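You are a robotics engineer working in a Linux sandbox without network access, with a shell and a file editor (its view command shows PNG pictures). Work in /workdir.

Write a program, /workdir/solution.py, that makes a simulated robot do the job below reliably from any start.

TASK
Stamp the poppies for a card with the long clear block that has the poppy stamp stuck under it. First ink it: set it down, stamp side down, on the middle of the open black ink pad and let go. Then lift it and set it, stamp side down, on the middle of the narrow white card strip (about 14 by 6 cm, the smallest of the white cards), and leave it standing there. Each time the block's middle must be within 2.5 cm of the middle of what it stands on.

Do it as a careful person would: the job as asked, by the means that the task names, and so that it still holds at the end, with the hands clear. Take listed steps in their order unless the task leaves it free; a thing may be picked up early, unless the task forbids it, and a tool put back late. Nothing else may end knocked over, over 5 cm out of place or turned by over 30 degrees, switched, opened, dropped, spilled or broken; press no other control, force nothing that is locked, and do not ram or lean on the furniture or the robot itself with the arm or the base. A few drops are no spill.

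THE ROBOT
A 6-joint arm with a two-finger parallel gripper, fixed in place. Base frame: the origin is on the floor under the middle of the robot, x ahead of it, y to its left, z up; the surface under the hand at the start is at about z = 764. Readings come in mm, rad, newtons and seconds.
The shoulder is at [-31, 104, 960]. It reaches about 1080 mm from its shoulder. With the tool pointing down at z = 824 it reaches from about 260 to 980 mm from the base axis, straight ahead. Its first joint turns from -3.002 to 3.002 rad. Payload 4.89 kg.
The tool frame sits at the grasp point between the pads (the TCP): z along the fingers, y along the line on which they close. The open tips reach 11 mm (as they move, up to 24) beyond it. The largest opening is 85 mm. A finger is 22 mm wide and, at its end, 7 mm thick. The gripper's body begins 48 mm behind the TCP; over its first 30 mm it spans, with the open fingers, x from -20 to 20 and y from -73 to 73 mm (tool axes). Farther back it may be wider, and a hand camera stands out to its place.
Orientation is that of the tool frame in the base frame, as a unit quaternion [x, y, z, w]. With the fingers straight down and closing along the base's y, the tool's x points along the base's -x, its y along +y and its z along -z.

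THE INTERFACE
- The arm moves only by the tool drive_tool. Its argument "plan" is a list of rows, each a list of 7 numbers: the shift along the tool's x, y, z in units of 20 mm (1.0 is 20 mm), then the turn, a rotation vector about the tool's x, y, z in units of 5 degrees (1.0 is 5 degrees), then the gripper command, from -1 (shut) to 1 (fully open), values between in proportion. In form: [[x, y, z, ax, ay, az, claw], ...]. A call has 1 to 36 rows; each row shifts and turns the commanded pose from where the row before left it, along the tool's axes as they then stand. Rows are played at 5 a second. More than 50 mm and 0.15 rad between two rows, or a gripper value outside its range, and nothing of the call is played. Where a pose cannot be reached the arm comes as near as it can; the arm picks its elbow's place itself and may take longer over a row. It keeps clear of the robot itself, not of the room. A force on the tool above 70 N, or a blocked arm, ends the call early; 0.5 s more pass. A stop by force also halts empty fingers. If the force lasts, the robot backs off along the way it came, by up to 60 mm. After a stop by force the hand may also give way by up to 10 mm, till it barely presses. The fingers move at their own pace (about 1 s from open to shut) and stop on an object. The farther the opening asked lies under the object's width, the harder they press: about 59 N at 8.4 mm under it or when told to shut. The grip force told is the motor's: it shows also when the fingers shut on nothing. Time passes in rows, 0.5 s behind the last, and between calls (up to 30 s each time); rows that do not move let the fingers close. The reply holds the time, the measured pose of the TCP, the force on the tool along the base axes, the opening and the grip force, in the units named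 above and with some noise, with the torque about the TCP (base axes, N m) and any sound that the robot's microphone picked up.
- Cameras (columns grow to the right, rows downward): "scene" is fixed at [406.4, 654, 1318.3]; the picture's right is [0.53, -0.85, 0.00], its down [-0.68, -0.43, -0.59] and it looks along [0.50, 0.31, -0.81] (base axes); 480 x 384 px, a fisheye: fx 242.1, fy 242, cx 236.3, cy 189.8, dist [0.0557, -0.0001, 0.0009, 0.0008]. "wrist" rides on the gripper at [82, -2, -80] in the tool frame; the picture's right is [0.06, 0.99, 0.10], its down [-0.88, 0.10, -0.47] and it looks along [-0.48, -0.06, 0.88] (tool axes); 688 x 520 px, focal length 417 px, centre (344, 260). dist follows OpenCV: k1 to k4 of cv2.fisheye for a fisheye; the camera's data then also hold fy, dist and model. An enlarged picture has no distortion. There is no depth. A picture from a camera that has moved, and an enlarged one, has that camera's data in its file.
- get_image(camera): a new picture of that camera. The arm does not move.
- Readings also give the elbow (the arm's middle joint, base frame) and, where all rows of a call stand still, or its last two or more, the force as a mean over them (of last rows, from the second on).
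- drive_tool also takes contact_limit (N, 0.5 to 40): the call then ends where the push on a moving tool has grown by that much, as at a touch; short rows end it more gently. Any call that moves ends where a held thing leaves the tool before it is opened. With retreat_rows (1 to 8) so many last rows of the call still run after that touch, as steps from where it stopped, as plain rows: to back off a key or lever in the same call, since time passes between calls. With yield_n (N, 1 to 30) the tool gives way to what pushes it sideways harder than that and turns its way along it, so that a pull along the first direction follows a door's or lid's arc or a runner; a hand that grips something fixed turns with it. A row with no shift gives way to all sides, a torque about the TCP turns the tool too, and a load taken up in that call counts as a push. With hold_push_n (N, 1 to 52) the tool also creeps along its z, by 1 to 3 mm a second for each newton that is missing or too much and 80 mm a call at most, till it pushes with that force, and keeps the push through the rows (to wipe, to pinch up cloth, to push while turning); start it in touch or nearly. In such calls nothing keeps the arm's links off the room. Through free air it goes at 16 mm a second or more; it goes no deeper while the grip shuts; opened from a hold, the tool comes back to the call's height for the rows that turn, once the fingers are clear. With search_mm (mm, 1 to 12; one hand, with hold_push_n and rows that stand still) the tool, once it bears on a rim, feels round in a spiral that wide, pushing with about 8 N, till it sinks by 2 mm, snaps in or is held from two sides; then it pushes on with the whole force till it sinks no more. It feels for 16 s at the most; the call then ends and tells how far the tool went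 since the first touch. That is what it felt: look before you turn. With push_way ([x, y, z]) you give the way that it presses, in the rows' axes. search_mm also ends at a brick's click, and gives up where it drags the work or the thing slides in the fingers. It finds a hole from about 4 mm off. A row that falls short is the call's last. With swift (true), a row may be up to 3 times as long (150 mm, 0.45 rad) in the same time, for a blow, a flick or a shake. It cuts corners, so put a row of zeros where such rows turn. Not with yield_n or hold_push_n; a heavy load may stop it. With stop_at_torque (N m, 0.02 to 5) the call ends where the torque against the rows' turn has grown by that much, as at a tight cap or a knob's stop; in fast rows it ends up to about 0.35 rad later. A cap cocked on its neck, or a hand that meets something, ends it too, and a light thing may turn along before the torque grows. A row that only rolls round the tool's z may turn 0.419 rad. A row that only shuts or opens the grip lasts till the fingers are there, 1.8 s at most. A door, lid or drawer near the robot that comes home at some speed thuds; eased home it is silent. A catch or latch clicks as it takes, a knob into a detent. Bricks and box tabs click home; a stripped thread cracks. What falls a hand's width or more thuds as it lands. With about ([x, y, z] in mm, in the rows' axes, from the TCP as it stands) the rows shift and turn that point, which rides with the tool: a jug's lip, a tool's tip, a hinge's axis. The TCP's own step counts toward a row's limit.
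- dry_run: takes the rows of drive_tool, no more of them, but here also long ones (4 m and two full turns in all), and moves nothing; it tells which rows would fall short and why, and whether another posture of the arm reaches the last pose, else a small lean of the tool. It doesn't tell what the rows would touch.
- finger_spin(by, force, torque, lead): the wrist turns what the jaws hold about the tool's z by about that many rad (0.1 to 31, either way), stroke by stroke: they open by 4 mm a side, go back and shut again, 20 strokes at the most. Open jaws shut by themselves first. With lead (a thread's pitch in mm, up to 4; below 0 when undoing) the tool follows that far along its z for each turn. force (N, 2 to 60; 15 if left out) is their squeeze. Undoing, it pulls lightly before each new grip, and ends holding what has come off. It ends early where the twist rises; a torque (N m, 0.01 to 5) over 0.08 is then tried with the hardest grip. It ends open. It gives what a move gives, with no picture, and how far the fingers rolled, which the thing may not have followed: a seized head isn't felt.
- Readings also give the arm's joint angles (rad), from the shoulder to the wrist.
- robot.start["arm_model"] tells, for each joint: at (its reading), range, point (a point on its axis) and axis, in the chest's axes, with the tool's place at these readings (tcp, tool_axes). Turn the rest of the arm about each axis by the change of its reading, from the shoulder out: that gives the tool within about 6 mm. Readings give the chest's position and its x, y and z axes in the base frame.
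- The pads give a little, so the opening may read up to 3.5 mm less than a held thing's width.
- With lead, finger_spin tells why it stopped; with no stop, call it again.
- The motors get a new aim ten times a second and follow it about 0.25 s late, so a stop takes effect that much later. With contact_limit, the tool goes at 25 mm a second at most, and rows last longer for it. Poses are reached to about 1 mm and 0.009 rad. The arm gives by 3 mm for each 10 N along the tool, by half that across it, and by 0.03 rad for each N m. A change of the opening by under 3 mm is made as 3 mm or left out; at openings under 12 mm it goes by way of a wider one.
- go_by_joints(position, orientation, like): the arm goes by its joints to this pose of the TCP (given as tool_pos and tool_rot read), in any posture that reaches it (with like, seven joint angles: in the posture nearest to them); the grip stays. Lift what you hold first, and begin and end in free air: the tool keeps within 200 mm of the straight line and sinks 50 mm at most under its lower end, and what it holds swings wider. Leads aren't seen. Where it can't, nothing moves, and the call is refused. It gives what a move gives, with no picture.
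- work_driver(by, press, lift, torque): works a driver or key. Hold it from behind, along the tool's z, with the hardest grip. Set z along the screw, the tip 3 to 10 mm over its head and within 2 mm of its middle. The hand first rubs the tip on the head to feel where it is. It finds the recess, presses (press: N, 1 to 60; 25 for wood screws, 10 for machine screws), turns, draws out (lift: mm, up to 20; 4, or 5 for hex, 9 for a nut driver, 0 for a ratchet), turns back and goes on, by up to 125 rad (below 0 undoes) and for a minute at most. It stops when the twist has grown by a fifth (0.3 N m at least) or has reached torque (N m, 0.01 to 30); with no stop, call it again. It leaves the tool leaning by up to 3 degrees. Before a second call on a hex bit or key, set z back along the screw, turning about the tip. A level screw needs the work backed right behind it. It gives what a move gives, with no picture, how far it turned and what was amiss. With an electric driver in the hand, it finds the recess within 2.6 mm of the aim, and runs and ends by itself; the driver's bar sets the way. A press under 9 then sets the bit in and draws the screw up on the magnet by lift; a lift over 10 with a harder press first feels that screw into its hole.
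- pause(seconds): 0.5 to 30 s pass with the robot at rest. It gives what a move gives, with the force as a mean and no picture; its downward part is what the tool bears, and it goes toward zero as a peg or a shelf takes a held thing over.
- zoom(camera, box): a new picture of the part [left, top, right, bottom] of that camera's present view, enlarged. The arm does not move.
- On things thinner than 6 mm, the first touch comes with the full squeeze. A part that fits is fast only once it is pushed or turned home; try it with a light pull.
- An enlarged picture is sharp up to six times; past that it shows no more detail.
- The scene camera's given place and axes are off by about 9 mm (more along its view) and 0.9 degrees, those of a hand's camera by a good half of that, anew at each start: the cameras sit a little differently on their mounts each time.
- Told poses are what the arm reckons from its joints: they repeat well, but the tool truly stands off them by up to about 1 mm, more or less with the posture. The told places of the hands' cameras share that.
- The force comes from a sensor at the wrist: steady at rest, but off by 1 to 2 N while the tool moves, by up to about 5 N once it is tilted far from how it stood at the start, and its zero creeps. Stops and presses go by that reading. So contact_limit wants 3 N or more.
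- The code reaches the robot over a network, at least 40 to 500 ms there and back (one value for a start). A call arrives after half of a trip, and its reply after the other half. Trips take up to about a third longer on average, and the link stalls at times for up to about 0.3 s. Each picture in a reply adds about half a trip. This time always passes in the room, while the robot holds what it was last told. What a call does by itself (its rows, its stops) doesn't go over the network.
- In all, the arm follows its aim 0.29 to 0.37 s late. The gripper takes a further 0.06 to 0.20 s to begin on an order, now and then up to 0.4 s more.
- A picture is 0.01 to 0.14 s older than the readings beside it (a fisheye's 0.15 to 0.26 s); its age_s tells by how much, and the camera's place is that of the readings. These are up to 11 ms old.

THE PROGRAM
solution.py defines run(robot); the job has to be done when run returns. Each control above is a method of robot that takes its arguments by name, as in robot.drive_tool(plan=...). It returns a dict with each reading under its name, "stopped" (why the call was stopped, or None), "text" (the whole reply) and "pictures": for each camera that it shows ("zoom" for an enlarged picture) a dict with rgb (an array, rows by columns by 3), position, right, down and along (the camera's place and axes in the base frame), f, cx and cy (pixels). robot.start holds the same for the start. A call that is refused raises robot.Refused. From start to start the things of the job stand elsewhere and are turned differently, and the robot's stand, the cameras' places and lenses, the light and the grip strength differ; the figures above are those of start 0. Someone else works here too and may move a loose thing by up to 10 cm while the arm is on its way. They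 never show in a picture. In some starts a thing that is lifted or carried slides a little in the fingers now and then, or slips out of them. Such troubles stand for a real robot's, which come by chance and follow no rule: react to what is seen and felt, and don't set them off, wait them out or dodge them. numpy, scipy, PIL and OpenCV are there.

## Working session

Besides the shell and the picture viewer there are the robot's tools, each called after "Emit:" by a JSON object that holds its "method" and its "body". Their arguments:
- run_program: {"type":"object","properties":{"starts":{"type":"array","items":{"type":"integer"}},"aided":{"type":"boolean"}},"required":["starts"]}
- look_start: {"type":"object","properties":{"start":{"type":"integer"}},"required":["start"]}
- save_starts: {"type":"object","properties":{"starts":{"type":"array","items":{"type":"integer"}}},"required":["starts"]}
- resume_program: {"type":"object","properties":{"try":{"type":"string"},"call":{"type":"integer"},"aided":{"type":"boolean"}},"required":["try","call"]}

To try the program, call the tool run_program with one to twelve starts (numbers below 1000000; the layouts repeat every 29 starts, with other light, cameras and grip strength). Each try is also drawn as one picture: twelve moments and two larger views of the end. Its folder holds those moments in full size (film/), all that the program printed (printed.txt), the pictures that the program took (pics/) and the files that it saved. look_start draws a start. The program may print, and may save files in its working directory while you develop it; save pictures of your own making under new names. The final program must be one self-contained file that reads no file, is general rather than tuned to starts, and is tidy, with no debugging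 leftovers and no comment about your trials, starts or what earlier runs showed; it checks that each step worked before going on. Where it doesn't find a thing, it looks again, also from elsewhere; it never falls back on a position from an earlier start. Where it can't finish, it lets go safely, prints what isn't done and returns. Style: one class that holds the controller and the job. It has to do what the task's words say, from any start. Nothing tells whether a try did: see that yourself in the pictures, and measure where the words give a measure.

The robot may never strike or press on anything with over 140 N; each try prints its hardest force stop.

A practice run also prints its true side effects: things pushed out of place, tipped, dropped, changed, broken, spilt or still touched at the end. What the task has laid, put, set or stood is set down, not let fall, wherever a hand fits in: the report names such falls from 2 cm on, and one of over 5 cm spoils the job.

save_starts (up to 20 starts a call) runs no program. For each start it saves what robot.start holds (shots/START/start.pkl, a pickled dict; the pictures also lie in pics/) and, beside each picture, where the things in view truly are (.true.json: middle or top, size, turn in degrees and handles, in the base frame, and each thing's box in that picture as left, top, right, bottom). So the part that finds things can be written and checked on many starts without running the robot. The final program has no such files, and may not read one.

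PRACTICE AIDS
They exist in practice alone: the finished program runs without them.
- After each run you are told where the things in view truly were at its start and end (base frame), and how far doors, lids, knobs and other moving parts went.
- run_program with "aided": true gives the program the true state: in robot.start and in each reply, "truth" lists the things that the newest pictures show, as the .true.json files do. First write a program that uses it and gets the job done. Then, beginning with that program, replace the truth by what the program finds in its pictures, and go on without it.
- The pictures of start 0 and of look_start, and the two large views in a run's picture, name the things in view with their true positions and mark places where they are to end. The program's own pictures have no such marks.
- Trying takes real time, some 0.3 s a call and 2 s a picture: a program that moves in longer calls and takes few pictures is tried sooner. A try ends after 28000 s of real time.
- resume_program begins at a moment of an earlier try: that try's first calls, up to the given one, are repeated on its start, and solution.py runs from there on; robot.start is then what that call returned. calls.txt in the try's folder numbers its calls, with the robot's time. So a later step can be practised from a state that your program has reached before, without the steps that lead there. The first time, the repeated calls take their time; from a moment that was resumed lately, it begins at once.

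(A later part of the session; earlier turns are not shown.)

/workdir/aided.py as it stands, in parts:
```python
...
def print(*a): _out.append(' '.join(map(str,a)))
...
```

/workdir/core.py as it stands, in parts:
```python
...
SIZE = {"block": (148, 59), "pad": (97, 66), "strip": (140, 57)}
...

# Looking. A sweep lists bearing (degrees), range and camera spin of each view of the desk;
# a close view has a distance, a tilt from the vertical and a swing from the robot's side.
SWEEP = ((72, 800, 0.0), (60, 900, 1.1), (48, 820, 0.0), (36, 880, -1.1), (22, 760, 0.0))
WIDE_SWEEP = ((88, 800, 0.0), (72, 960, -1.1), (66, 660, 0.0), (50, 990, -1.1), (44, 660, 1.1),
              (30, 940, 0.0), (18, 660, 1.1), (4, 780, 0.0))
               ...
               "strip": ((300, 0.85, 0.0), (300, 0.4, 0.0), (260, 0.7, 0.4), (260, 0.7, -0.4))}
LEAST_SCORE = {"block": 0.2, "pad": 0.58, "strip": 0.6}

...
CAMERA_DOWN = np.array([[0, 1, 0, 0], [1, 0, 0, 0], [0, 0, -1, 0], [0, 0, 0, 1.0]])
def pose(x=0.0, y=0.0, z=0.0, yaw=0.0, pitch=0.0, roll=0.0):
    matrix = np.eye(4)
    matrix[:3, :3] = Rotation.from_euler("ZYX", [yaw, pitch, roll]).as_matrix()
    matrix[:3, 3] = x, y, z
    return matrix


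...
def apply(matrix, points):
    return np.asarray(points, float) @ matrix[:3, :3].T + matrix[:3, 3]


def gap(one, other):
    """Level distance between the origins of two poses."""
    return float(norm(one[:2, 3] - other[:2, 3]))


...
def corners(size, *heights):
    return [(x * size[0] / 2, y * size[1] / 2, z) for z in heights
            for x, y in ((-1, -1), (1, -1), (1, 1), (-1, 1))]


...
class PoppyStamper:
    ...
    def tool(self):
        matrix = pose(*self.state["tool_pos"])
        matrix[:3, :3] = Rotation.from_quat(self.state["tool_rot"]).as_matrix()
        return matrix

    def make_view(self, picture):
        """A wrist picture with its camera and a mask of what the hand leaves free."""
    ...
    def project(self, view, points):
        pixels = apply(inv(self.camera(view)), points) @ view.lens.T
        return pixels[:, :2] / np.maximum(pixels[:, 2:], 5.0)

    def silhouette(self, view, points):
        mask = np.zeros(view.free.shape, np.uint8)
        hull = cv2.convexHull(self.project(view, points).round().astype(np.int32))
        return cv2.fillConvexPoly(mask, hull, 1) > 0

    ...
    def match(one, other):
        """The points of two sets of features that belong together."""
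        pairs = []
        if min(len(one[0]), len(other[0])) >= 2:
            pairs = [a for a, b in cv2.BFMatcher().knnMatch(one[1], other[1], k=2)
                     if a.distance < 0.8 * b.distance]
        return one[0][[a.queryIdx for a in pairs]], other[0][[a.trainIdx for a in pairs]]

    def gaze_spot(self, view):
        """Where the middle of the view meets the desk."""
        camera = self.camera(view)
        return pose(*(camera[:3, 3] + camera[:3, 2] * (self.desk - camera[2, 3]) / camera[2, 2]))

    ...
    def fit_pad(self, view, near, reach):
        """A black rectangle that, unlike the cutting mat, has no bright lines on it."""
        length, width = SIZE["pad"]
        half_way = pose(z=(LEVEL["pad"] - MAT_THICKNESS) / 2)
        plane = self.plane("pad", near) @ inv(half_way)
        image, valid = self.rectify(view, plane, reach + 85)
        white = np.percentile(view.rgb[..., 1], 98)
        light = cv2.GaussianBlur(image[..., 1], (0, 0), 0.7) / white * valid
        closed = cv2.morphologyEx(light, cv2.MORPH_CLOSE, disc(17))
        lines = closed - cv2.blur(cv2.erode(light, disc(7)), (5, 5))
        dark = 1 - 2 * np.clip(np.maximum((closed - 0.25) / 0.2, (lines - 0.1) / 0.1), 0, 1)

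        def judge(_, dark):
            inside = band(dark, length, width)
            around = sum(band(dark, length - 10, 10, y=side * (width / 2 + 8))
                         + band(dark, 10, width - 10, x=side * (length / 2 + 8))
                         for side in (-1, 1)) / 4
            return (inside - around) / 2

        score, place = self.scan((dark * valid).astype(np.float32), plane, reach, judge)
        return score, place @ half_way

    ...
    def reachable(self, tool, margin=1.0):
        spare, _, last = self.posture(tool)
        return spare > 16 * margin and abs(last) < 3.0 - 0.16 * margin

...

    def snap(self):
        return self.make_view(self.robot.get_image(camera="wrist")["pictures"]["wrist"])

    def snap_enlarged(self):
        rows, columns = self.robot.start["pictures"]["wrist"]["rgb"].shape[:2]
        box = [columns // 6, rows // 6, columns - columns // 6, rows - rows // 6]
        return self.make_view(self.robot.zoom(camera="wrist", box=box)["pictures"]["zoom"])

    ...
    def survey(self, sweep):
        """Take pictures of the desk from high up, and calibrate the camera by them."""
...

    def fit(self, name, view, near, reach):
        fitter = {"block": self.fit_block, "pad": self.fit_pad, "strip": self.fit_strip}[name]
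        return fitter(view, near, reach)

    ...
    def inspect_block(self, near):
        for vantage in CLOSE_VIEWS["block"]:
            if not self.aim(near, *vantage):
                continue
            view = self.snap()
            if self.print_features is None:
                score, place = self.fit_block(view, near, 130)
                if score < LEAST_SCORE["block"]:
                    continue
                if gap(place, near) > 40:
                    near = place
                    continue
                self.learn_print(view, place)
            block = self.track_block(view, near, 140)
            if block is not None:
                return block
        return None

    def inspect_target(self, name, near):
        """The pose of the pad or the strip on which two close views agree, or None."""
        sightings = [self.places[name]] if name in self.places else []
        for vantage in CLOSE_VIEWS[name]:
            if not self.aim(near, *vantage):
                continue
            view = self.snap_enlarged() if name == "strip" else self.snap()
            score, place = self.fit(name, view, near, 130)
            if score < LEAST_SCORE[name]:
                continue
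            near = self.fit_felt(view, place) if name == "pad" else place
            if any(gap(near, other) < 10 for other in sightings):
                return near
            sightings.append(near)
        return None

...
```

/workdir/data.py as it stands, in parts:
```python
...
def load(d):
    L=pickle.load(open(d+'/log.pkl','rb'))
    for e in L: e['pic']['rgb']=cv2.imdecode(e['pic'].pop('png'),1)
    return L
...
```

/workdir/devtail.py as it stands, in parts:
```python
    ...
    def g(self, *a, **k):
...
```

View /workdir/runs/008_start5/film.png

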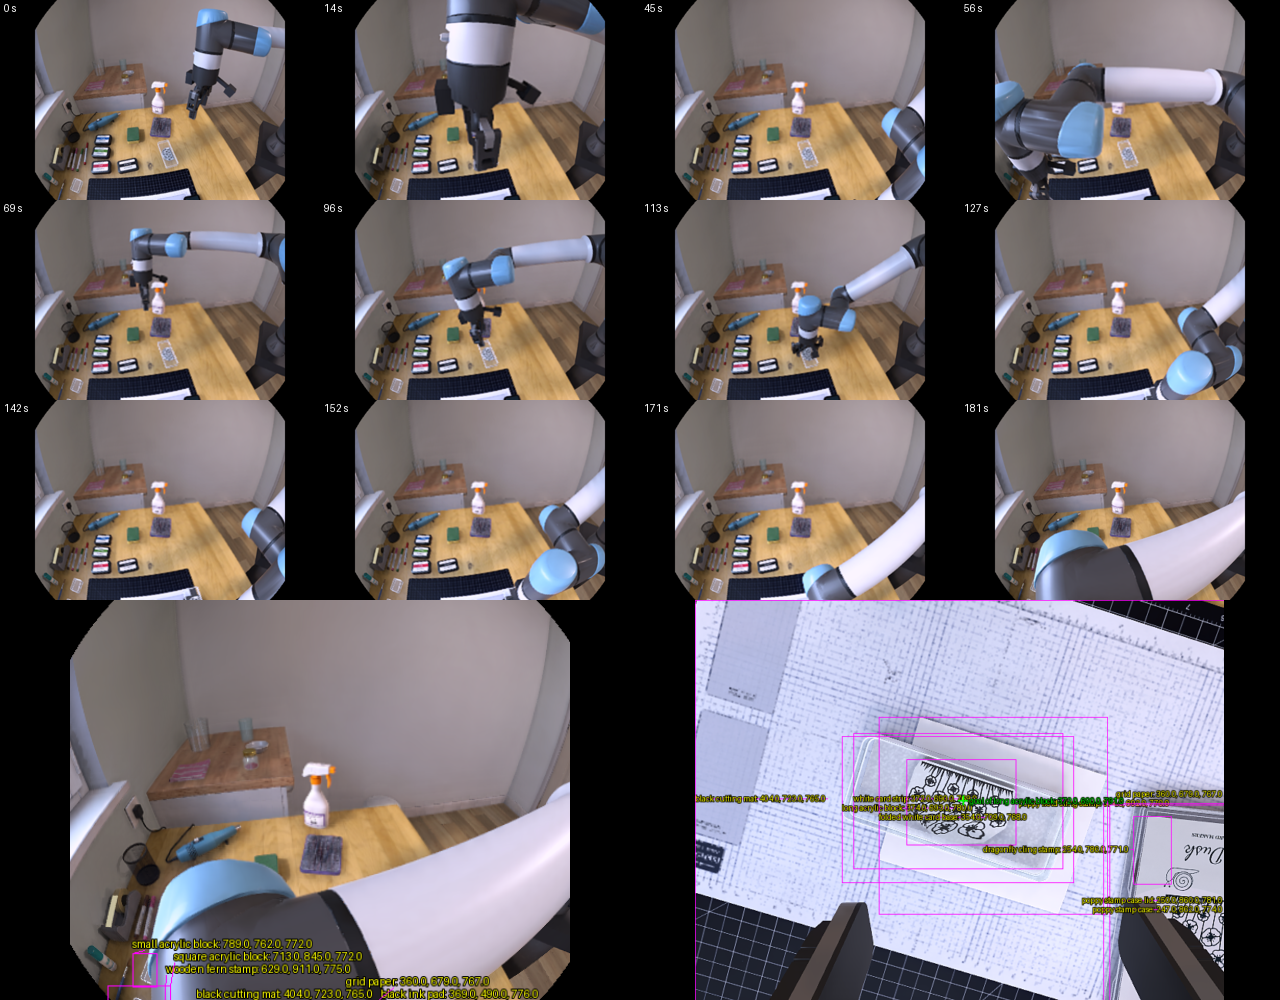

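```bash
cd /workdir && cat > t_cov.py <<'E'
import pickle,glob,json,core
from core import *
T={}
for d in glob.glob('shots/*'):
    s=int(d[6:])
    for f in glob.glob(d+'/pics/*.true.json'):
        j=json.load(open(f)); j=j if isinstance(j,list) else j.get('things',j)
        for t in j:
            if 'centre' in t: T.setdefault(t['name'],{})[s%29]=np.array(t['centre'])
N={'block':'long acrylic block','pad':'black ink pad','strip':'white card strip'}
pol=lambda p:(round(np.degrees(np.arctan2(p[1],p[0]-60))),round(np.hypot(p[1],p[0]-60)))
for n in list(N.values())+['stamp cleaner spray']: print(n,len(T[n]),sorted(pol(p) for p in T[n].values()))
class F(PoppyStamper):
    def move(s,g,step=0): s.state=dict(s.state,tool_pos=g[:3,3],tool_rot=Rotation.from_matrix(g[:3,:3]).as_quat())
    def snap(s):
        c=s.tool()@s.mount;return s.make_view(dict(s.robot.start['pictures']['wrist'],position=c[:3,3],right=c[:3,0],down=c[:3,1],along=c[:3,2]))
S=[pickle.load(open(f'shots/{s}/start.pkl','rb')) for s in range(0,29,2)]
for sw in [SWEEP,((70,730,0),(62,920,1.1),(48,700,0),(38,920,-1.1),(24,720,0)),((70,720,0),(66,920,-1.1),(52,920,1.1),(48,700,0),(36,900,-1.1),(24,720,0)),((70,740,0),(60,920,-1.1),(48,700,0),(42,920,1.1),(24,740,0)),WIDE_SWEEP]:
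    C={n:[] for n in N};rng=np.random.default_rng(0);nv=[]
    for st in S:
        j=F(SimpleNamespace(start=st));j.survey(sw);nv.append(len(j.overview))
        for n in N:
            for p in T[N[n]].values():
                c=0;P=pose(*p[:2],770,-0.7 if n!='pad' else rng.uniform(0,3))
                for v in j.overview:
                    k=apply(P,corners(np.add(SIZE[n],16),0));px=j.project(v,k)
                    c+=bool(gap(j.gaze_spot(v),P)<280 and (px>0).all() and (px<(688,520)).all() and v.free[j.silhouette(v,k)].mean()>0.97)
                C[n].append(c)
    print(sw,min(nv),{n:np.bincount(C[n]).tolist() for n in N})
E
python t_cov.py; grep -h calibrate runs/008*/out.txt
```

```text
long acrylic block 29 [(18, 687), (20, 732), (20, 819), (21, 719), (21, 740), (22, 752), (23, 703), (24, 693), (24, 789), (26, 757), (27, 699), (28, 688), (28, 693), (29, 672), (29, 714), (30, 749), (30, 752), (30, 759), (31, 785), (32, 641), (32, 754), (34, 764), (35, 732), (35, 780), (35, 790), (36, 730), (38, 649), (39, 642), (40, 667)]
black ink pad 29 [(34, 787), (37, 901), (38, 797), (40, 851), (41, 940), (42, 657), (43, 809), (45, 684), (45, 711), (45, 893), (46, 667), (48, 762), (49, 818), (50, 601), (51, 708), (51, 715), (51, 760), (51, 994), (52, 768), (52, 974), (55, 710), (55, 738), (56, 852), (56, 1022), (57, 936), (58, 579), (59, 763), (60, 869), (64, 639)]
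white card strip 29 [(48, 876), (50, 765), (51, 793), (51, 827), (52, 806), (52, 811), (53, 854), (54, 875), (55, 777), (56, 761), (58, 846), (58, 879), (58, 893), (58, 898), (58, 911), (59, 823), (60, 759), (61, 748), (61, 871), (62, 749), (62, 892), (62, 923), (63, 902), (64, 854), (65, 858), (66, 757), (69, 793), (70, 807), (71, 793)]
stamp cleaner spray 8 [(2, 859), (4, 876), (5, 813), (7, 861), (8, 784), (12, 768), (14, 755), (14, 849)]
((72, 800, 0.0), (60, 900, 1.1), (48, 820, 0.0), (36, 880, -1.1), (22, 760, 0.0)) 5 {'block': [0, 219, 107, 109], 'pad': [35, 141, 116, 143], 'strip': [0, 134, 137, 164]}
((70, 730, 0), (62, 920, 1.1), (48, 700, 0), (38, 920, -1.1), (24, 720, 0)) 5 {'block': [7, 215, 148, 65], 'pad': [0, 108, 259, 68], 'strip': [1, 226, 143, 65]}
((70, 720, 0), (66, 920, -1.1), (52, 920, 1.1), (48, 700, 0), (36, 900, -1.1), (24, 720, 0)) 6 {'block': [3, 202, 130, 100], 'pad': [1, 37, 225, 156, 16], 'strip': [15, 75, 246, 91, 8]}
((70, 740, 0), (60, 920, -1.1), (48, 700, 0), (42, 920, 1.1), (24, 740, 0)) 5 {'block': [1, 220, 202, 12], 'pad': [0, 99, 212, 122, 2], 'strip': [1, 226, 135, 73]}
((88, 800, 0.0), (72, 960, -1.1), (66, 660, 0.0), (50, 990, -1.1), (44, 660, 1.1), (30, 940, 0.0), (18, 660, 1.1), (4, 780, 0.0)) 8 {'block': [2, 144, 234, 55], 'pad': [3, 164, 234, 34], 'strip': [40, 207, 150, 38]}
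calibrate((v1 v2 v3 v4 v5)) -> True desk 768.3 fix <-1.9 -3.1 -1.7 | 0.3 -0.7 -0.3> [2.2s]
calibrate((v1 v2 v3 v4 v5)) -> True desk 759.9 fix <-4.5 -0.1 0.0 | 0.2 -0.4 -0.0> [2.3s]
calibrate((v1 v2 v3 v4 v5)) -> True desk 761.5 fix <2.9 -4.0 5.6 | 0.3 0.1 0.2> [2.0s]
```

```bash
cd /workdir && python - <<'E'
s=open('core.py').read()
def rep(a,b,new):
    global s
    i=s.index(a);k=s.index(b,i);s=s[:i]+new+s[k:]
rep("# Looking.","LEAST_SCORE",'''# Looking, always from high enough for the hand to clear whatever stands on the desk.
# A sweep gives each view's bearing (degrees) and range from the robot, its tilt and its spin;
# a close view has a tilt from the vertical and a swing away from the robot's side.
VIEW_DISTANCE = 480.0
SWEEP = ((70, 760, 0.45, 0.0), (60, 920, 0.5, -1.1), (54, 780, 0.85, 0.0),
         (48, 660, 0.15, 0.0), (42, 920, 0.5, 1.1), (27, 720, 0.3, 0.0))
WIDE_SWEEP = ((88, 780, 0.45, 0.0), (72, 940, 0.5, 1.1), (68, 620, 0.2, 0.0), (56, 820, 0.4, 0.0),
              (48, 1000, 0.6, -1.1), (38, 600, 0.2, 0.0), (28, 900, 0.5, -1.1), (10, 700, 0.3, 0.0))
CLOSE_VIEWS = {"block": ((0.3, 0.0), (0.5, 0.5), (0.5, -0.5)),
               "pad": ((0.1, 0.0), (0.4, 0.4), (0.4, -0.4)),
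               "strip": ((0.85, 0.0), (0.45, 0.0), (0.7, 0.4), (0.7, -0.4))}
ZOOM = {"block": 1.7, "pad": 1.7, "strip": 2.3}
''')
rep("    def snap(self):","    def fit(self, name",'''    def snap(self, zoom=None):
        if zoom is None:
            return self.make_view(self.robot.get_image(camera="wrist")["pictures"]["wrist"])
        half = np.array(self.robot.start["pictures"]["wrist"]["rgb"].shape[1::-1]) / 2
        box = [int(edge) for edge in (*(half - half / zoom), *(half + half / zoom))]
        return self.make_view(self.robot.zoom(camera="wrist", box=box)["pictures"]["zoom"])

    def aim(self, spot, tilt, swing=0.0, spin=0.0):
        """Point the camera at a spot, from farther back where the reach demands it."""
        x, y, _ = spot[:3, 3] - self.arm.hub
        for slant in np.arange(tilt, 1.6, 0.05):
            axis = pose(*spot[:3, 3], np.arctan2(y, x) + swing, -min(slant, 0.9))
            camera = axis @ pose(z=VIEW_DISTANCE + 300 * max(slant - 0.9, 0), yaw=spin)
            goal = camera @ CAMERA_DOWN @ inv(self.mount)
            if self.reachable(goal):
                self.move(goal)
                return True
        return False

    def survey(self, sweep):
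        """Take pictures all over the desk."""
        rise = self.desk + 340 - self.tool()[2, 3]
        if rise > 0 and self.reachable(pose(z=rise) @ self.tool()):
            self.move(pose(z=rise) @ self.tool())
        self.overview = []
        for bearing, distance, tilt, spin in sweep:
            spot = pose(*self.arm.hub[:2], self.desk, np.radians(bearing)) @ pose(distance)
            if self.aim(spot, tilt, spin=spin):
                self.overview.append(self.snap())

''')
s=s.replace('''            view = self.snap()
            if self.print_features is None:''','''            view = self.snap(ZOOM["block"])
            if self.print_features is None:''')
s=s.replace('''self.snap_enlarged() if name == "strip" else self.snap()''','self.snap(ZOOM[name])')
s=s.replace('''        light = cv2.GaussianBlur(image[..., 1], (0, 0), 0.7) / white * valid
''','''        green = image[..., 1] + 2 * np.maximum(image[..., 1] - image[..., ::2].max(axis=2), 0)
        light = cv2.GaussianBlur(green, (0, 0), 0.7) / white * valid
''')
open('core.py','w').write(s)
E
cat core.py devtail.py > solution.py; python -c "import solution"
cat > brief.py <<'E'
import sys,glob,re
for d in sorted(sum((glob.glob(f'runs/{a}*') for a in sys.argv[1:]),[])):
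    try: T=open(d+'/out.txt').read().split('\n')
    except: continue
    s=d[5:].replace('_start',' ')+' ';last=None
    for l in T:
        if l.startswith('calibrate'): s+='desk '+re.search(r'desk (\S+)',l)[1]
        m=re.match(r'fit_(block|pad|strip).* (\d+)\) -> \((\S+)',l)
        if m:
            k=m[1][0].upper() if m[2]=='280' else m[1][0]
            s+=(' '+k+':' if k!=last else ',')+'%d'%round(100*float(m[3]));last=k
        m=re.match(r'measure_hold.* hold <(\S+) \S+ (\S+) \| \S+ (\S+)',l)
        if m:
            x,z,p=map(float,m.groups());s+=(' h:' if last!='h' else ',')+'%.0f'%z+('x%.0f'%x if abs(x)>2 else '')+('p%.0f'%p if abs(p)>2 else '');last='h'
        if 'RAISED' in l and not l.startswith('carry'): s+=' !'+l[:8];last=None
        if l.startswith('track') and '-> None' in l: s+=' T-';last=None
    print(s)
E
```

```text
(no output)
```

Emit:
{"method": "run_program", "body": {"starts": [7,9,10,11,12,13,14,15,17,18,19,20]}}

```text
start 7: the program ran to its end; ended at 389 s after 165 calls; force stops 0; side effects: none; picture: runs/009_start7/film.png
truly, at the start (base frame, mm): long acrylic block middle [557.0, 406.0, 762.0], turned -35.0 degrees; black ink pad middle [336.0, 576.0, 763.0], turned 58.0 degrees; white card strip middle [322.0, 748.0, 756.0], its own corners [[251.0, 773.0, 756.0], [355.0, 680.0, 756.0], [393.0, 722.0, 756.0], [289.0, 816.0, 757.0]], 100% lying open; grid paper middle [310.0, 737.0, 754.0], its own corners [[55.0, 771.0, 754.0], [383.0, 490.0, 754.0], [565.0, 702.0, 754.0], [237.0, 983.0, 754.0]], 100% lying open; folded white card base middle [303.0, 767.0, 755.0], its own corners [[217.0, 773.0, 756.0], [322.0, 682.0, 756.0], [322.0, 682.0, 754.0], [217.0, 773.0, 754.0]], 52% lying open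; black cutting mat middle [354.0, 781.0, 752.0], turned -41.0 degrees; poppy field cling stamp middle [557.0, 404.0, 753.0], turned 145.0 degrees; black ink pad lid middle [652.0, 582.0, 757.0], turned -39.0 degrees
truly, at the end (base frame, mm): long acrylic block middle [323.0, 748.0, 767.0], turned -41.0 degrees; black ink pad middle [321.0, 608.0, 763.0], turned 55.0 degrees; white card strip middle [322.0, 748.0, 755.0], its own corners [[251.0, 773.0, 756.0], [355.0, 680.0, 756.0], [393.0, 723.0, 756.0], [289.0, 816.0, 757.0]], 100% lying open; poppy field cling stamp middle [323.0, 746.0, 757.0], turned 139.0 degrees; grid paper middle [310.0, 737.0, 754.0], its own corners [[55.0, 771.0, 754.0], [383.0, 490.0, 754.0], [565.0, 702.0, 754.0], [237.0, 983.0, 754.0]], 100% lying open; folded white card base middle [303.0, 767.0, 755.0], its own corners [[217.0, 774.0, 756.0], [323.0, 682.0, 756.0], [322.0, 682.0, 754.0], [217.0, 773.0, 754.0]], 52% lying open; black cutting mat middle [354.0, 781.0, 752.0], turned -41.0 degrees; dragonfly cling stamp middle [202.0, 843.0, 758.0], turned -30.0 degrees; poppy stamp case lid middle [197.0, 916.0, 768.0], turned to -0.0 degrees (shut 0.0, open 184.0)
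truly, parts that move: stamp cleaner spray trigger turns from 0 (shut) to 20 (open) degrees: -0 at the start, -0 to -0 on the way, -0 at the end; poppy stamp case lid turns from 0 (shut) to 184 (open) degrees: -0 at the start, -0 to -0 on the way, -0 at the end; heat tool switch slides from 0 (shut) to 9 (open) mm: 0 at the start, 0 to 0 on the way, 0 at the end
Trying again: stopped in row 7: the held thing left the tool; the commanded pose is now the measured one
Trying again: stopped in row 14: the held thing left the tool; the commanded pose is now the measured one
Done: the block was inked and stands on the middle of the strip.

start 9: the program ran to its end; ended at 172 s after 66 calls; force stops 0; side effects: none; picture: runs/009_start9/film.png
truly, at the start (base frame, mm): long acrylic block middle [709.0, 380.0, 774.0], turned -44.0 degrees; black ink pad middle [601.0, 613.0, 775.0], turned -71.0 degrees; white card strip middle [536.0, 756.0, 768.0], its own corners [[470.0, 793.0, 768.0], [557.0, 684.0, 768.0], [602.0, 719.0, 768.0], [515.0, 829.0, 768.0]], 100% lying open; grid paper middle [522.0, 748.0, 766.0], its own corners [[276.0, 825.0, 766.0], [552.0, 492.0, 766.0], [767.0, 670.0, 766.0], [492.0, 1003.0, 766.0]], 100% lying open; folded white card base middle [520.0, 778.0, 767.0], its own corners [[436.0, 799.0, 767.0], [525.0, 692.0, 767.0], [525.0, 692.0, 766.0], [436.0, 799.0, 766.0]], 52% lying open
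truly, at the end (base frame, mm): long acrylic block middle [537.0, 757.0, 779.0], turned -52.0 degrees; black ink pad middle [601.0, 613.0, 775.0], turned -71.0 degrees; white card strip middle [536.0, 756.0, 767.0], its own corners [[470.0, 793.0, 768.0], [557.0, 684.0, 768.0], [602.0, 719.0, 768.0], [515.0, 829.0, 769.0]], 100% lying open; grid paper middle [522.0, 748.0, 766.0], its own corners [[276.0, 825.0, 766.0], [552.0, 492.0, 766.0], [767.0, 670.0, 766.0], [492.0, 1003.0, 766.0]], 100% lying open; poppy field cling stamp middle [536.0, 756.0, 769.0], turned 128.0 degrees; folded white card base middle [520.0, 778.0, 767.0], its own corners [[436.0, 799.0, 767.0], [525.0, 692.0, 768.0], [525.0, 692.0, 766.0], [436.0, 799.0, 766.0]], 52% lying open; black cutting mat middle [573.0, 784.0, 764.0], turned -50.0 degrees; dragonfly cling stamp middle [433.0, 870.0, 769.0], turned -39.0 degrees
truly, parts that move: stamp cleaner spray trigger turns from 0 (shut) to 20 (open) degrees: -0 at the start, -0 to -0 on the way, -0 at the end; poppy stamp case lid turns from 0 (shut) to 184 (open) degrees: -0 at the start, -0 to -0 on the way, -0 at the end
Done: the block was inked and stands on the middle of the strip.

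start 10: the program ran to its end; ended at 168 s after 66 calls; force stops 0; side effects: none; picture: runs/009_start10/film.png
truly, at the start (base frame, mm): long acrylic block middle [706.0, 379.0, 771.0], turned -42.0 degrees; black ink pad middle [482.0, 605.0, 772.0], turned 67.0 degrees; white card strip middle [520.0, 749.0, 764.0], its own corners [[453.0, 784.0, 765.0], [543.0, 677.0, 764.0], [587.0, 714.0, 765.0], [496.0, 821.0, 765.0]], 100% lying open; poppy field cling stamp middle [706.0, 377.0, 761.0], turned 138.0 degrees; stamp cleaner spray trigger middle [880.0, 113.0, 940.0], turned to -0.0 degrees (shut 0.0, open 20.0)
truly, at the end (base frame, mm): long acrylic block middle [520.0, 750.0, 776.0], turned -50.0 degrees; black ink pad middle [483.0, 604.0, 772.0], turned 67.0 degrees; white card strip middle [520.0, 748.0, 764.0], its own corners [[453.0, 783.0, 765.0], [543.0, 677.0, 764.0], [587.0, 714.0, 765.0], [496.0, 820.0, 765.0]], 100% lying open; grid paper middle [506.0, 740.0, 762.0], its own corners [[258.0, 809.0, 762.0], [544.0, 485.0, 762.0], [753.0, 671.0, 762.0], [467.0, 994.0, 762.0]], 100% lying open; poppy field cling stamp middle [519.0, 748.0, 766.0], turned 130.0 degrees; folded white card base middle [503.0, 770.0, 763.0], its own corners [[419.0, 789.0, 764.0], [511.0, 684.0, 764.0], [511.0, 684.0, 763.0], [418.0, 789.0, 763.0]], 52% lying open; black cutting mat middle [555.0, 778.0, 761.0], turned -49.0 degrees; dragonfly cling stamp middle [413.0, 859.0, 766.0], turned -38.0 degrees; poppy stamp case lid middle [418.0, 933.0, 776.0], turned to -0.0 degrees (shut 0.0, open 184.0)
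truly, parts that move: stamp cleaner spray trigger turns from 0 (shut) to 20 (open) degrees: -0 at the start, -0 to -0 on the way, -0 at the end; poppy stamp case lid turns from 0 (shut) to 184 (open) degrees: -0 at the start, -0 to -0 on the way, -0 at the end
Done: the block was inked and stands on the middle of the strip.

start 11: the program ran to its end; ended at 181 s after 72 calls; force stops 0; side effects: none; picture: runs/009_start11/film.png
truly, at the start (base frame, mm): long acrylic block middle [750.0, 267.0, 764.0], turned -45.0 degrees; black ink pad middle [780.0, 542.0, 765.0], turned -18.0 degrees; white card strip middle [578.0, 645.0, 757.0], its own corners [[512.0, 682.0, 758.0], [599.0, 572.0, 758.0], [644.0, 607.0, 758.0], [557.0, 717.0, 758.0]], 100% lying open; grid paper middle [564.0, 636.0, 756.0], its own corners [[319.0, 714.0, 756.0], [593.0, 381.0, 756.0], [809.0, 558.0, 756.0], [535.0, 892.0, 756.0]], 100% lying open; folded white card base middle [563.0, 667.0, 756.0], its own corners [[479.0, 688.0, 757.0], [567.0, 580.0, 757.0], [567.0, 580.0, 756.0], [479.0, 688.0, 756.0]], 52% lying open; dragonfly cling stamp middle [476.0, 759.0, 759.0], turned -40.0 degrees
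truly, at the end (base frame, mm): long acrylic block middle [576.0, 644.0, 769.0], turned -52.0 degrees; black ink pad middle [779.0, 541.0, 765.0], turned -17.0 degrees; white card strip middle [578.0, 645.0, 757.0], its own corners [[512.0, 682.0, 758.0], [599.0, 572.0, 757.0], [644.0, 608.0, 758.0], [557.0, 717.0, 758.0]], 100% lying open; poppy field cling stamp middle [576.0, 643.0, 759.0], turned 128.0 degrees; grid paper middle [564.0, 636.0, 756.0], its own corners [[319.0, 715.0, 756.0], [593.0, 381.0, 756.0], [809.0, 558.0, 756.0], [535.0, 892.0, 756.0]], 100% lying open; folded white card base middle [563.0, 667.0, 756.0], its own corners [[479.0, 688.0, 757.0], [567.0, 580.0, 757.0], [567.0, 580.0, 756.0], [479.0, 688.0, 756.0]], 52% lying open; black cutting mat middle [615.0, 672.0, 754.0], turned -51.0 degrees; dragonfly cling stamp middle [476.0, 759.0, 759.0], turned -40.0 degrees; poppy stamp case lid middle [484.0, 832.0, 769.0], turned to -0.0 degrees (shut 0.0, open 184.0)
truly, parts that move: poppy stamp case lid turns from 0 (shut) to 184 (open) degrees: -0 at the start, -0 to -0 on the way, -0 at the end
Done: the block was inked and stands on the middle of the strip.

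start 12: the program ran to its end; ended at 172 s after 66 calls; force stops 0; side effects: none; picture: runs/009_start12/film.png
truly, at the start (base frame, mm): long acrylic block middle [749.0, 246.0, 762.0], turned -42.0 degrees; black ink pad middle [551.0, 437.0, 763.0], turned -155.0 degrees; white card strip middle [561.0, 615.0, 756.0], its own corners [[494.0, 650.0, 756.0], [585.0, 544.0, 756.0], [629.0, 581.0, 756.0], [538.0, 687.0, 756.0]], 100% lying open; grid paper middle [548.0, 606.0, 754.0], its own corners [[300.0, 674.0, 754.0], [588.0, 352.0, 754.0], [796.0, 538.0, 754.0], [508.0, 860.0, 754.0]], 100% lying open; dragonfly cling stamp middle [455.0, 725.0, 757.0], turned -37.0 degrees; folded white card base middle [545.0, 636.0, 755.0], its own corners [[460.0, 654.0, 755.0], [553.0, 550.0, 755.0], [553.0, 550.0, 754.0], [460.0, 654.0, 754.0]], 52% lying open; poppy stamp case lid middle [459.0, 799.0, 768.0], turned to -0.0 degrees (shut 0.0, open 184.0); black cutting mat middle [597.0, 644.0, 752.0], turned -48.0 degrees; poppy stamp case middle [457.0, 800.0, 760.0], turned -37.0 degrees
truly, at the end (base frame, mm): long acrylic block middle [561.0, 616.0, 767.0], turned -49.0 degrees; black ink pad middle [551.0, 438.0, 763.0], turned -155.0 degrees; white card strip middle [561.0, 615.0, 755.0], its own corners [[494.0, 650.0, 756.0], [585.0, 544.0, 756.0], [629.0, 581.0, 756.0], [538.0, 687.0, 757.0]], 100% lying open; poppy field cling stamp middle [561.0, 615.0, 757.0], turned 131.0 degrees; grid paper middle [548.0, 606.0, 754.0], its own corners [[300.0, 674.0, 754.0], [588.0, 352.0, 754.0], [796.0, 538.0, 754.0], [508.0, 860.0, 754.0]], 100% lying open; folded white card base middle [545.0, 636.0, 755.0], its own corners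 [[460.0, 654.0, 755.0], [553.0, 550.0, 756.0], [553.0, 550.0, 754.0], [460.0, 654.0, 754.0]], 52% lying open; black cutting mat middle [597.0, 644.0, 752.0], turned -48.0 degrees; dragonfly cling stamp middle [455.0, 725.0, 757.0], turned -37.0 degrees; poppy stamp case lid middle [459.0, 799.0, 768.0], turned to -0.0 degrees (shut 0.0, open 184.0); poppy stamp case middle [457.0, 800.0, 760.0], turned -37.0 degrees
truly, parts that move: poppy stamp case lid turns from 0 (shut) to 184 (open) degrees: -0 at the start, -0 to -0 on the way, -0 at the end
Done: the block was inked and stands on the middle of the strip.

start 13: the program ran to its end; ended at 192 s after 82 calls; force stops 0; side effects: none; picture: runs/009_start13/film.png
truly, at the start (base frame, mm): long acrylic block middle [743.0, 327.0, 770.0], turned -45.0 degrees; black ink pad middle [536.0, 593.0, 771.0], turned -156.0 degrees; white card strip middle [577.0, 706.0, 763.0], its own corners [[512.0, 745.0, 764.0], [596.0, 634.0, 764.0], [642.0, 668.0, 764.0], [557.0, 779.0, 764.0]], 100% lying open; stamp cleaner spray trigger middle [903.0, 52.0, 939.0], turned to -0.0 degrees (shut 0.0, open 20.0); stamp scrub pad middle [862.0, 178.0, 766.0], turned -61.0 degrees; stamp cleaner spray middle [934.0, 57.0, 871.0], turned 9.0 degrees; poppy field cling stamp middle [743.0, 325.0, 760.0], turned 135.0 degrees
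truly, at the end (base frame, mm): long acrylic block middle [579.0, 708.0, 775.0], turned -53.0 degrees; black ink pad middle [536.0, 593.0, 771.0], turned -156.0 degrees; white card strip middle [577.0, 706.0, 763.0], its own corners [[512.0, 745.0, 764.0], [596.0, 633.0, 763.0], [642.0, 668.0, 764.0], [557.0, 779.0, 764.0]], 100% lying open; grid paper middle [562.0, 698.0, 762.0], its own corners [[319.0, 780.0, 762.0], [588.0, 442.0, 762.0], [806.0, 616.0, 762.0], [537.0, 954.0, 762.0]], 100% lying open; poppy field cling stamp middle [578.0, 706.0, 765.0], turned 127.0 degrees; folded white card base middle [562.0, 728.0, 762.0], its own corners [[478.0, 751.0, 763.0], [565.0, 642.0, 763.0], [565.0, 642.0, 762.0], [478.0, 751.0, 762.0]], 52% lying open; black cutting mat middle [614.0, 733.0, 760.0], turned -52.0 degrees; dragonfly cling stamp middle [476.0, 822.0, 765.0], turned -41.0 degrees
truly, parts that move: stamp cleaner spray trigger turns from 0 (shut) to 20 (open) degrees: -0 at the start, -0 to -0 on the way, -0 at the end; poppy stamp case lid turns from 0 (shut) to 184 (open) degrees: -0 at the start, -0 to -0 on the way, -0 at the end
Trying again: stopped in row 9: the held thing left the tool; the commanded pose is now the measured one
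Done: the block was inked and stands on the middle of the strip.

start 14: the program ran to its end; ended at 178 s after 66 calls; force stops 0; side effects: none; picture: runs/009_start14/film.png
truly, at the start (base frame, mm): long acrylic block middle [698.0, 402.0, 781.0], turned -38.0 degrees; black ink pad middle [513.0, 553.0, 781.0], turned -10.0 degrees; white card strip middle [487.0, 759.0, 774.0], its own corners [[418.0, 789.0, 775.0], [516.0, 689.0, 774.0], [557.0, 729.0, 774.0], [459.0, 829.0, 775.0]], 100% lying open
truly, at the end (base frame, mm): long acrylic block middle [487.0, 759.0, 785.0], turned -46.0 degrees; black ink pad middle [514.0, 553.0, 781.0], turned -10.0 degrees; white card strip middle [487.0, 759.0, 774.0], its own corners [[418.0, 789.0, 774.0], [516.0, 689.0, 774.0], [557.0, 729.0, 774.0], [459.0, 829.0, 775.0]], 100% lying open; grid paper middle [474.0, 749.0, 772.0], its own corners [[222.0, 800.0, 772.0], [530.0, 498.0, 772.0], [726.0, 697.0, 772.0], [418.0, 1000.0, 772.0]], 100% lying open; poppy field cling stamp middle [487.0, 758.0, 775.0], turned 134.0 degrees; folded white card base middle [470.0, 779.0, 773.0], its own corners [[384.0, 791.0, 774.0], [483.0, 693.0, 774.0], [483.0, 693.0, 773.0], [384.0, 791.0, 773.0]], 52% lying open; black cutting mat middle [521.0, 790.0, 770.0], turned -45.0 degrees; dragonfly cling stamp middle [374.0, 861.0, 776.0], turned -34.0 degrees
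truly, parts that move: stamp cleaner spray trigger turns from 0 (shut) to 20 (open) degrees: -0 at the start, -0 to -0 on the way, -0 at the end; poppy stamp case lid turns from 0 (shut) to 184 (open) degrees: -0 at the start, -0 to -0 on the way, -0 at the end
Done: the block was inked and stands on the middle of the strip.

start 15: the program ran to its end; ended at 162 s after 66 calls; force stops 0; side effects: none; picture: runs/009_start15/film.png
truly, at the start (base frame, mm): long acrylic block middle [574.0, 397.0, 777.0], turned -35.0 degrees; black ink pad middle [456.0, 652.0, 777.0], turned -59.0 degrees; white card strip middle [343.0, 741.0, 770.0], its own corners [[272.0, 767.0, 771.0], [375.0, 673.0, 770.0], [414.0, 715.0, 770.0], [311.0, 809.0, 771.0]], 100% lying open; poppy field cling stamp middle [575.0, 395.0, 767.0], turned 145.0 degrees; black ink pad lid middle [673.0, 558.0, 771.0], turned -48.0 degrees; grid paper middle [331.0, 730.0, 768.0], its own corners [[76.0, 767.0, 768.0], [401.0, 483.0, 768.0], [585.0, 693.0, 768.0], [260.0, 977.0, 768.0]], 100% lying open; stamp scrub pad middle [717.0, 271.0, 772.0], turned -29.0 degrees; folded white card base middle [324.0, 760.0, 769.0], its own corners [[238.0, 768.0, 770.0], [343.0, 675.0, 770.0], [343.0, 675.0, 769.0], [238.0, 768.0, 769.0]], 52% lying open; black cutting mat middle [375.0, 774.0, 766.0], turned -41.0 degrees
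truly, at the end (base frame, mm): long acrylic block middle [345.0, 737.0, 781.0], turned -42.0 degrees; black ink pad middle [456.0, 652.0, 777.0], turned -58.0 degrees; white card strip middle [343.0, 741.0, 770.0], its own corners [[273.0, 767.0, 771.0], [376.0, 673.0, 770.0], [414.0, 715.0, 770.0], [311.0, 809.0, 771.0]], 100% lying open; poppy field cling stamp middle [344.0, 736.0, 771.0], turned 138.0 degrees; grid paper middle [331.0, 730.0, 768.0], its own corners [[76.0, 767.0, 768.0], [401.0, 483.0, 768.0], [585.0, 693.0, 768.0], [260.0, 977.0, 768.0]], 100% lying open; folded white card base middle [324.0, 760.0, 769.0], its own corners [[238.0, 768.0, 770.0], [343.0, 675.0, 770.0], [343.0, 675.0, 769.0], [238.0, 768.0, 769.0]], 52% lying open; black cutting mat middle [375.0, 774.0, 766.0], turned -41.0 degrees; dragonfly cling stamp middle [224.0, 837.0, 772.0], turned -30.0 degrees; poppy stamp case lid middle [219.0, 911.0, 782.0], turned to -0.0 degrees (shut 0.0, open 184.0)
truly, parts that move: stamp cleaner spray trigger turns from 0 (shut) to 20 (open) degrees: -0 at the start, -0 to -0 on the way, -0 at the end; poppy stamp case lid turns from 0 (shut) to 184 (open) degrees: -0 at the start, -0 to -0 on the way, -0 at the end
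Done: the block was inked and stands on the middle of the strip.

start 17: the program ran to its end; ended at 169 s after 66 calls; force stops 0; side effects: none; picture: runs/009_start17/film.png
truly, at the start (base frame, mm): long acrylic block middle [732.0, 255.0, 768.0], turned -44.0 degrees; black ink pad middle [523.0, 480.0, 769.0], turned -145.0 degrees; white card strip middle [560.0, 632.0, 762.0], its own corners [[494.0, 669.0, 762.0], [581.0, 559.0, 762.0], [626.0, 595.0, 762.0], [539.0, 704.0, 762.0]], 100% lying open; grid paper middle [546.0, 623.0, 760.0], its own corners [[301.0, 701.0, 760.0], [575.0, 368.0, 760.0], [791.0, 545.0, 760.0], [517.0, 879.0, 760.0]], 100% lying open; folded white card base middle [545.0, 654.0, 761.0], its own corners [[461.0, 675.0, 761.0], [549.0, 567.0, 761.0], [549.0, 567.0, 760.0], [461.0, 675.0, 760.0]], 52% lying open; dragonfly cling stamp middle [458.0, 746.0, 763.0], turned -40.0 degrees
truly, at the end (base frame, mm): long acrylic block middle [561.0, 631.0, 773.0], turned -51.0 degrees; black ink pad middle [523.0, 480.0, 769.0], turned -146.0 degrees; white card strip middle [560.0, 632.0, 761.0], its own corners [[494.0, 669.0, 762.0], [581.0, 559.0, 761.0], [626.0, 595.0, 762.0], [539.0, 704.0, 763.0]], 100% lying open; poppy field cling stamp middle [560.0, 630.0, 763.0], turned 129.0 degrees; grid paper middle [546.0, 623.0, 760.0], its own corners [[301.0, 701.0, 760.0], [575.0, 368.0, 760.0], [791.0, 545.0, 760.0], [517.0, 879.0, 760.0]], 100% lying open; folded white card base middle [545.0, 654.0, 761.0], its own corners [[461.0, 675.0, 761.0], [549.0, 567.0, 761.0], [549.0, 567.0, 760.0], [461.0, 675.0, 760.0]], 52% lying open; black cutting mat middle [597.0, 659.0, 758.0], turned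 -51.0 degrees; dragonfly cling stamp middle [458.0, 746.0, 763.0], turned -40.0 degrees; poppy stamp case lid middle [466.0, 819.0, 774.0], turned to -0.0 degrees (shut 0.0, open 184.0)
truly, parts that move: poppy stamp case lid turns from 0 (shut) to 184 (open) degrees: -0 at the start, -0 to -0 on the way, -0 at the end; stamp cleaner spray trigger turns from 0 (shut) to 20 (open) degrees: -0 at the start, -0 to -0 on the way, -0 at the end
Done: the block was inked and stands on the middle of the strip.

start 18: the program ran to its end; ended at 167 s after 66 calls; force stops 0; side effects: none; picture: runs/009_start18/film.png
truly, at the start (base frame, mm): long acrylic block middle [669.0, 321.0, 775.0], turned -33.0 degrees; black ink pad middle [573.0, 563.0, 776.0], turned 146.0 degrees; white card strip middle [424.0, 654.0, 769.0], its own corners [[352.0, 677.0, 769.0], [459.0, 588.0, 769.0], [496.0, 631.0, 769.0], [388.0, 721.0, 770.0]], 100% lying open; poppy field cling stamp middle [670.0, 318.0, 766.0], turned 147.0 degrees; black ink pad lid middle [755.0, 492.0, 770.0], turned -38.0 degrees; grid paper middle [412.0, 643.0, 767.0], its own corners [[156.0, 669.0, 767.0], [493.0, 399.0, 767.0], [667.0, 617.0, 767.0], [331.0, 887.0, 767.0]], 100% lying open; folded white card base middle [404.0, 672.0, 768.0], its own corners [[317.0, 676.0, 769.0], [426.0, 589.0, 769.0], [426.0, 589.0, 767.0], [317.0, 676.0, 767.0]], 52% lying open; black cutting mat middle [454.0, 689.0, 765.0], turned -39.0 degrees; stamp scrub pad middle [825.0, 206.0, 771.0], turned 2.0 degrees; sponge middle [877.0, 353.0, 780.0]
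truly, at the end (base frame, mm): long acrylic block middle [423.0, 654.0, 780.0], turned 140.0 degrees; black ink pad middle [571.0, 564.0, 776.0], turned 146.0 degrees; white card strip middle [424.0, 654.0, 768.0], its own corners [[352.0, 677.0, 769.0], [459.0, 588.0, 769.0], [496.0, 631.0, 769.0], [388.0, 721.0, 769.0]], 100% lying open; poppy field cling stamp middle [423.0, 655.0, 770.0], turned -40.0 degrees; grid paper middle [412.0, 643.0, 767.0], its own corners [[156.0, 669.0, 767.0], [493.0, 399.0, 767.0], [667.0, 617.0, 767.0], [331.0, 887.0, 767.0]], 100% lying open; folded white card base middle [404.0, 673.0, 768.0], its own corners [[317.0, 676.0, 769.0], [426.0, 589.0, 769.0], [426.0, 589.0, 767.0], [317.0, 676.0, 767.0]], 52% lying open; black cutting mat middle [454.0, 689.0, 765.0], turned -39.0 degrees; dragonfly cling stamp middle [300.0, 745.0, 771.0], turned -28.0 degrees; poppy stamp case lid middle [293.0, 818.0, 781.0], turned to -0.0 degrees (shut 0.0, open 184.0)
truly, parts that move: poppy stamp case lid turns from 0 (shut) to 184 (open) degrees: -0 at the start, -0 to -0 on the way, -0 at the end
Done: the block was inked and stands on the middle of the strip.

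start 19: the program ran to its end; ended at 283 s after 114 calls; force stops 0; side effects: none; picture: runs/009_start19/film.png
truly, at the start (base frame, mm): long acrylic block middle [830.0, 280.0, 765.0], turned -43.0 degrees; black ink pad middle [715.0, 437.0, 766.0], turned -2.0 degrees; white card strip middle [646.0, 651.0, 759.0], its own corners [[579.0, 686.0, 759.0], [669.0, 580.0, 759.0], [713.0, 616.0, 759.0], [623.0, 723.0, 759.0]], 100% lying open
truly, at the end (base frame, mm): long acrylic block middle [646.0, 651.0, 770.0], turned -50.0 degrees; black ink pad middle [716.0, 437.0, 766.0], turned -2.0 degrees; white card strip middle [646.0, 651.0, 758.0], its own corners [[579.0, 686.0, 759.0], [669.0, 579.0, 758.0], [713.0, 616.0, 759.0], [623.0, 723.0, 760.0]], 100% lying open; poppy field cling stamp middle [645.0, 650.0, 760.0], turned 130.0 degrees; grid paper middle [632.0, 642.0, 757.0], its own corners [[385.0, 712.0, 757.0], [669.0, 388.0, 757.0], [879.0, 572.0, 757.0], [594.0, 897.0, 757.0]], 100% lying open; folded white card base middle [630.0, 673.0, 758.0], its own corners [[545.0, 692.0, 758.0], [637.0, 586.0, 758.0], [637.0, 586.0, 757.0], [545.0, 691.0, 757.0]], 52% lying open; black cutting mat middle [682.0, 680.0, 755.0], turned -49.0 degrees; dragonfly cling stamp middle [540.0, 762.0, 760.0], turned -38.0 degrees; poppy stamp case lid middle [545.0, 836.0, 771.0], turned to -0.0 degrees (shut 0.0, open 184.0)
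truly, parts that move: poppy stamp case lid turns from 0 (shut) to 184 (open) degrees: -0 at the start, -0 to -0 on the way, -0 at the end; stamp cleaner spray trigger turns from 0 (shut) to 20 (open) degrees: -0 at the start, -0 to -0 on the way, -0 at the end
Trying again: stopped in row 7: the held thing left the tool; the commanded pose is now the measured one
Trying again: stopped in row 5: the held thing left the tool; the commanded pose is now the measured one
Done: the block was inked and stands on the middle of the strip.

start 20: the program ran to its end; ended at 192 s after 74 calls; force stops 0; side effects: none; picture: runs/009_start20/film.png
truly, at the start (base frame, mm): long acrylic block middle [660.0, 419.0, 776.0], turned -36.0 degrees; black ink pad middle [469.0, 580.0, 777.0], turned 10.0 degrees; white card strip middle [436.0, 767.0, 770.0], its own corners [[366.0, 795.0, 770.0], [467.0, 699.0, 770.0], [507.0, 740.0, 770.0], [405.0, 836.0, 771.0]], 100% lying open; poppy field cling stamp middle [660.0, 417.0, 767.0], turned 144.0 degrees; grid paper middle [423.0, 757.0, 768.0], its own corners [[170.0, 799.0, 768.0], [489.0, 508.0, 768.0], [677.0, 714.0, 768.0], [358.0, 1006.0, 768.0]], 100% lying open
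truly, at the end (base frame, mm): long acrylic block middle [436.0, 766.0, 781.0], turned -45.0 degrees; black ink pad middle [470.0, 581.0, 777.0], turned 10.0 degrees; white card strip middle [436.0, 768.0, 769.0], its own corners [[366.0, 795.0, 770.0], [467.0, 699.0, 770.0], [507.0, 740.0, 770.0], [405.0, 836.0, 771.0]], 100% lying open; poppy field cling stamp middle [435.0, 765.0, 771.0], turned 135.0 degrees; grid paper middle [423.0, 757.0, 768.0], its own corners [[170.0, 799.0, 768.0], [489.0, 508.0, 768.0], [677.0, 714.0, 768.0], [358.0, 1006.0, 768.0]], 100% lying open; folded white card base middle [418.0, 787.0, 769.0], its own corners [[332.0, 796.0, 770.0], [435.0, 702.0, 770.0], [435.0, 702.0, 768.0], [332.0, 796.0, 768.0]], 52% lying open; black cutting mat middle [469.0, 800.0, 766.0], turned -42.0 degrees; dragonfly cling stamp middle [319.0, 866.0, 772.0], turned -31.0 degrees
truly, parts that move: stamp cleaner spray trigger turns from 0 (shut) to 20 (open) degrees: -0 at the start, -0 to -0 on the way, -0 at the end; poppy stamp case lid turns from 0 (shut) to 184 (open) degrees: -0 at the start, -0 to -0 on the way, -0 at the end
Done: the block was inked and stands on the middle of the strip.
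```

```bash
cd /workdir && python brief.py 009
```

```text
009 10 desk 759.9 S:20,70,73,28,14,21 s:88,91 P:84,69,91,80,42,37 p:84,88 B:17,18,12,26,19,36 b:34 p:86 h:22,22,26,29 s:89 h:21,21,21,25
009 11 desk 753.0 S:71,68,60,69,30,32 s:92,92 P:26,39,63,52,78,29 p:69,73 B:16,18,23,15,11,33 b:15,15,15,32 p:65 h:23p10,23p10,23p10,23p10 s:92 h:22,22,22,22
009 12 desk 750.8 S:73,27,78,80,40,50 s:87,90 P:29,38,91,84,80,86 p:85,87 B:14,16,15,12,14,34 b:33 p:85 h:21,20,26,26 s:87 h:20,21,26,26
009 13 desk 758.8 S:61,56,61,65,69,31 s:85,90 P:94,84,92,85,50,51 p:89,86 B:13,17,10,12,13,32 b:31 p:89 h:21,21 p:89 h:20,21,27,27 s:81 h:21,21,21,20
009 14 desk 769.2 S:55,63,54,34,47,41 s:86,89 P:91,72,75,91,82,67 p:88,84 B:13,15,15,31,26,33 b:32 p:87 h:21,21,28,28 s:84 h:21,21,21,22
009 15 desk 765.1 S:82,85,73,49,52,51 s:89,90 P:92,87,91,68,33,48 p:92,92 B:15,13,26,32,28,30 b:28 p:92 h:22,22,22,22 s:88 h:22,22,22,22
009 17 desk 757.3 S:87,39,82,88,28,53 s:92,92 P:44,39,89,87,84,90 p:88,84 B:14,17,18,12,11,35 b:32 p:88 h:21,21,21,21 s:93 h:21,22,21,22
009 18 desk 764.3 S:91,91,89,54,5,21 s:96,96 P:52,82,82,90,90,91 p:93,89 B:17,11,13,39,14,36 b:33 p:92 h:21,21,26,26 s:95 h:22,22,26,26
009 19 desk 754.6 S:35,33,53,77,79,39 s:90,91 P:34,45,60,61,91,87 p:88,80 B:14,14,11,13,12,22 b:31 p:88 h:21 p:87 h:21,21,21,21,24,24 p:88 h:20,20,20,20 s:86 h:22,22,27,26
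009 20 desk 765.2 S:39,54,44,38,54,29 s:35,34,35,33,76,80 P:90,90,92,87,45,42 p:92,92 B:11,15,17,15,27,18 b:27 p:93 h:21,21,21,21 s:76 h:22,22,22,21
009 7 desk 750.9 S:59,67,53,53,40,37 s:40,31,53,35,37,34,42,35,38,24,26,10 S:50,56,57,62,10,39,40,38 s:37,34,51,35,90,85 P:31,27,75,67,50,74,29,43 p:85,86 B:14,12,13,30,13,29,10,8 b:28 p:80 h:21 p:82 h:22,22,22x21,21x21,22x21p-2,22x21 p:80,81 h:21,21,21,21 s:86 h:21,22,25,25
009 9 desk 762.9 S:74,80,69,24,25,33 s:87,89 P:49,68,92,92,89,48 p:93,93 B:14,15,11,32,29,34 b:32 p:93 h:21,22,21,22 s:88 h:21,21,21,22
```

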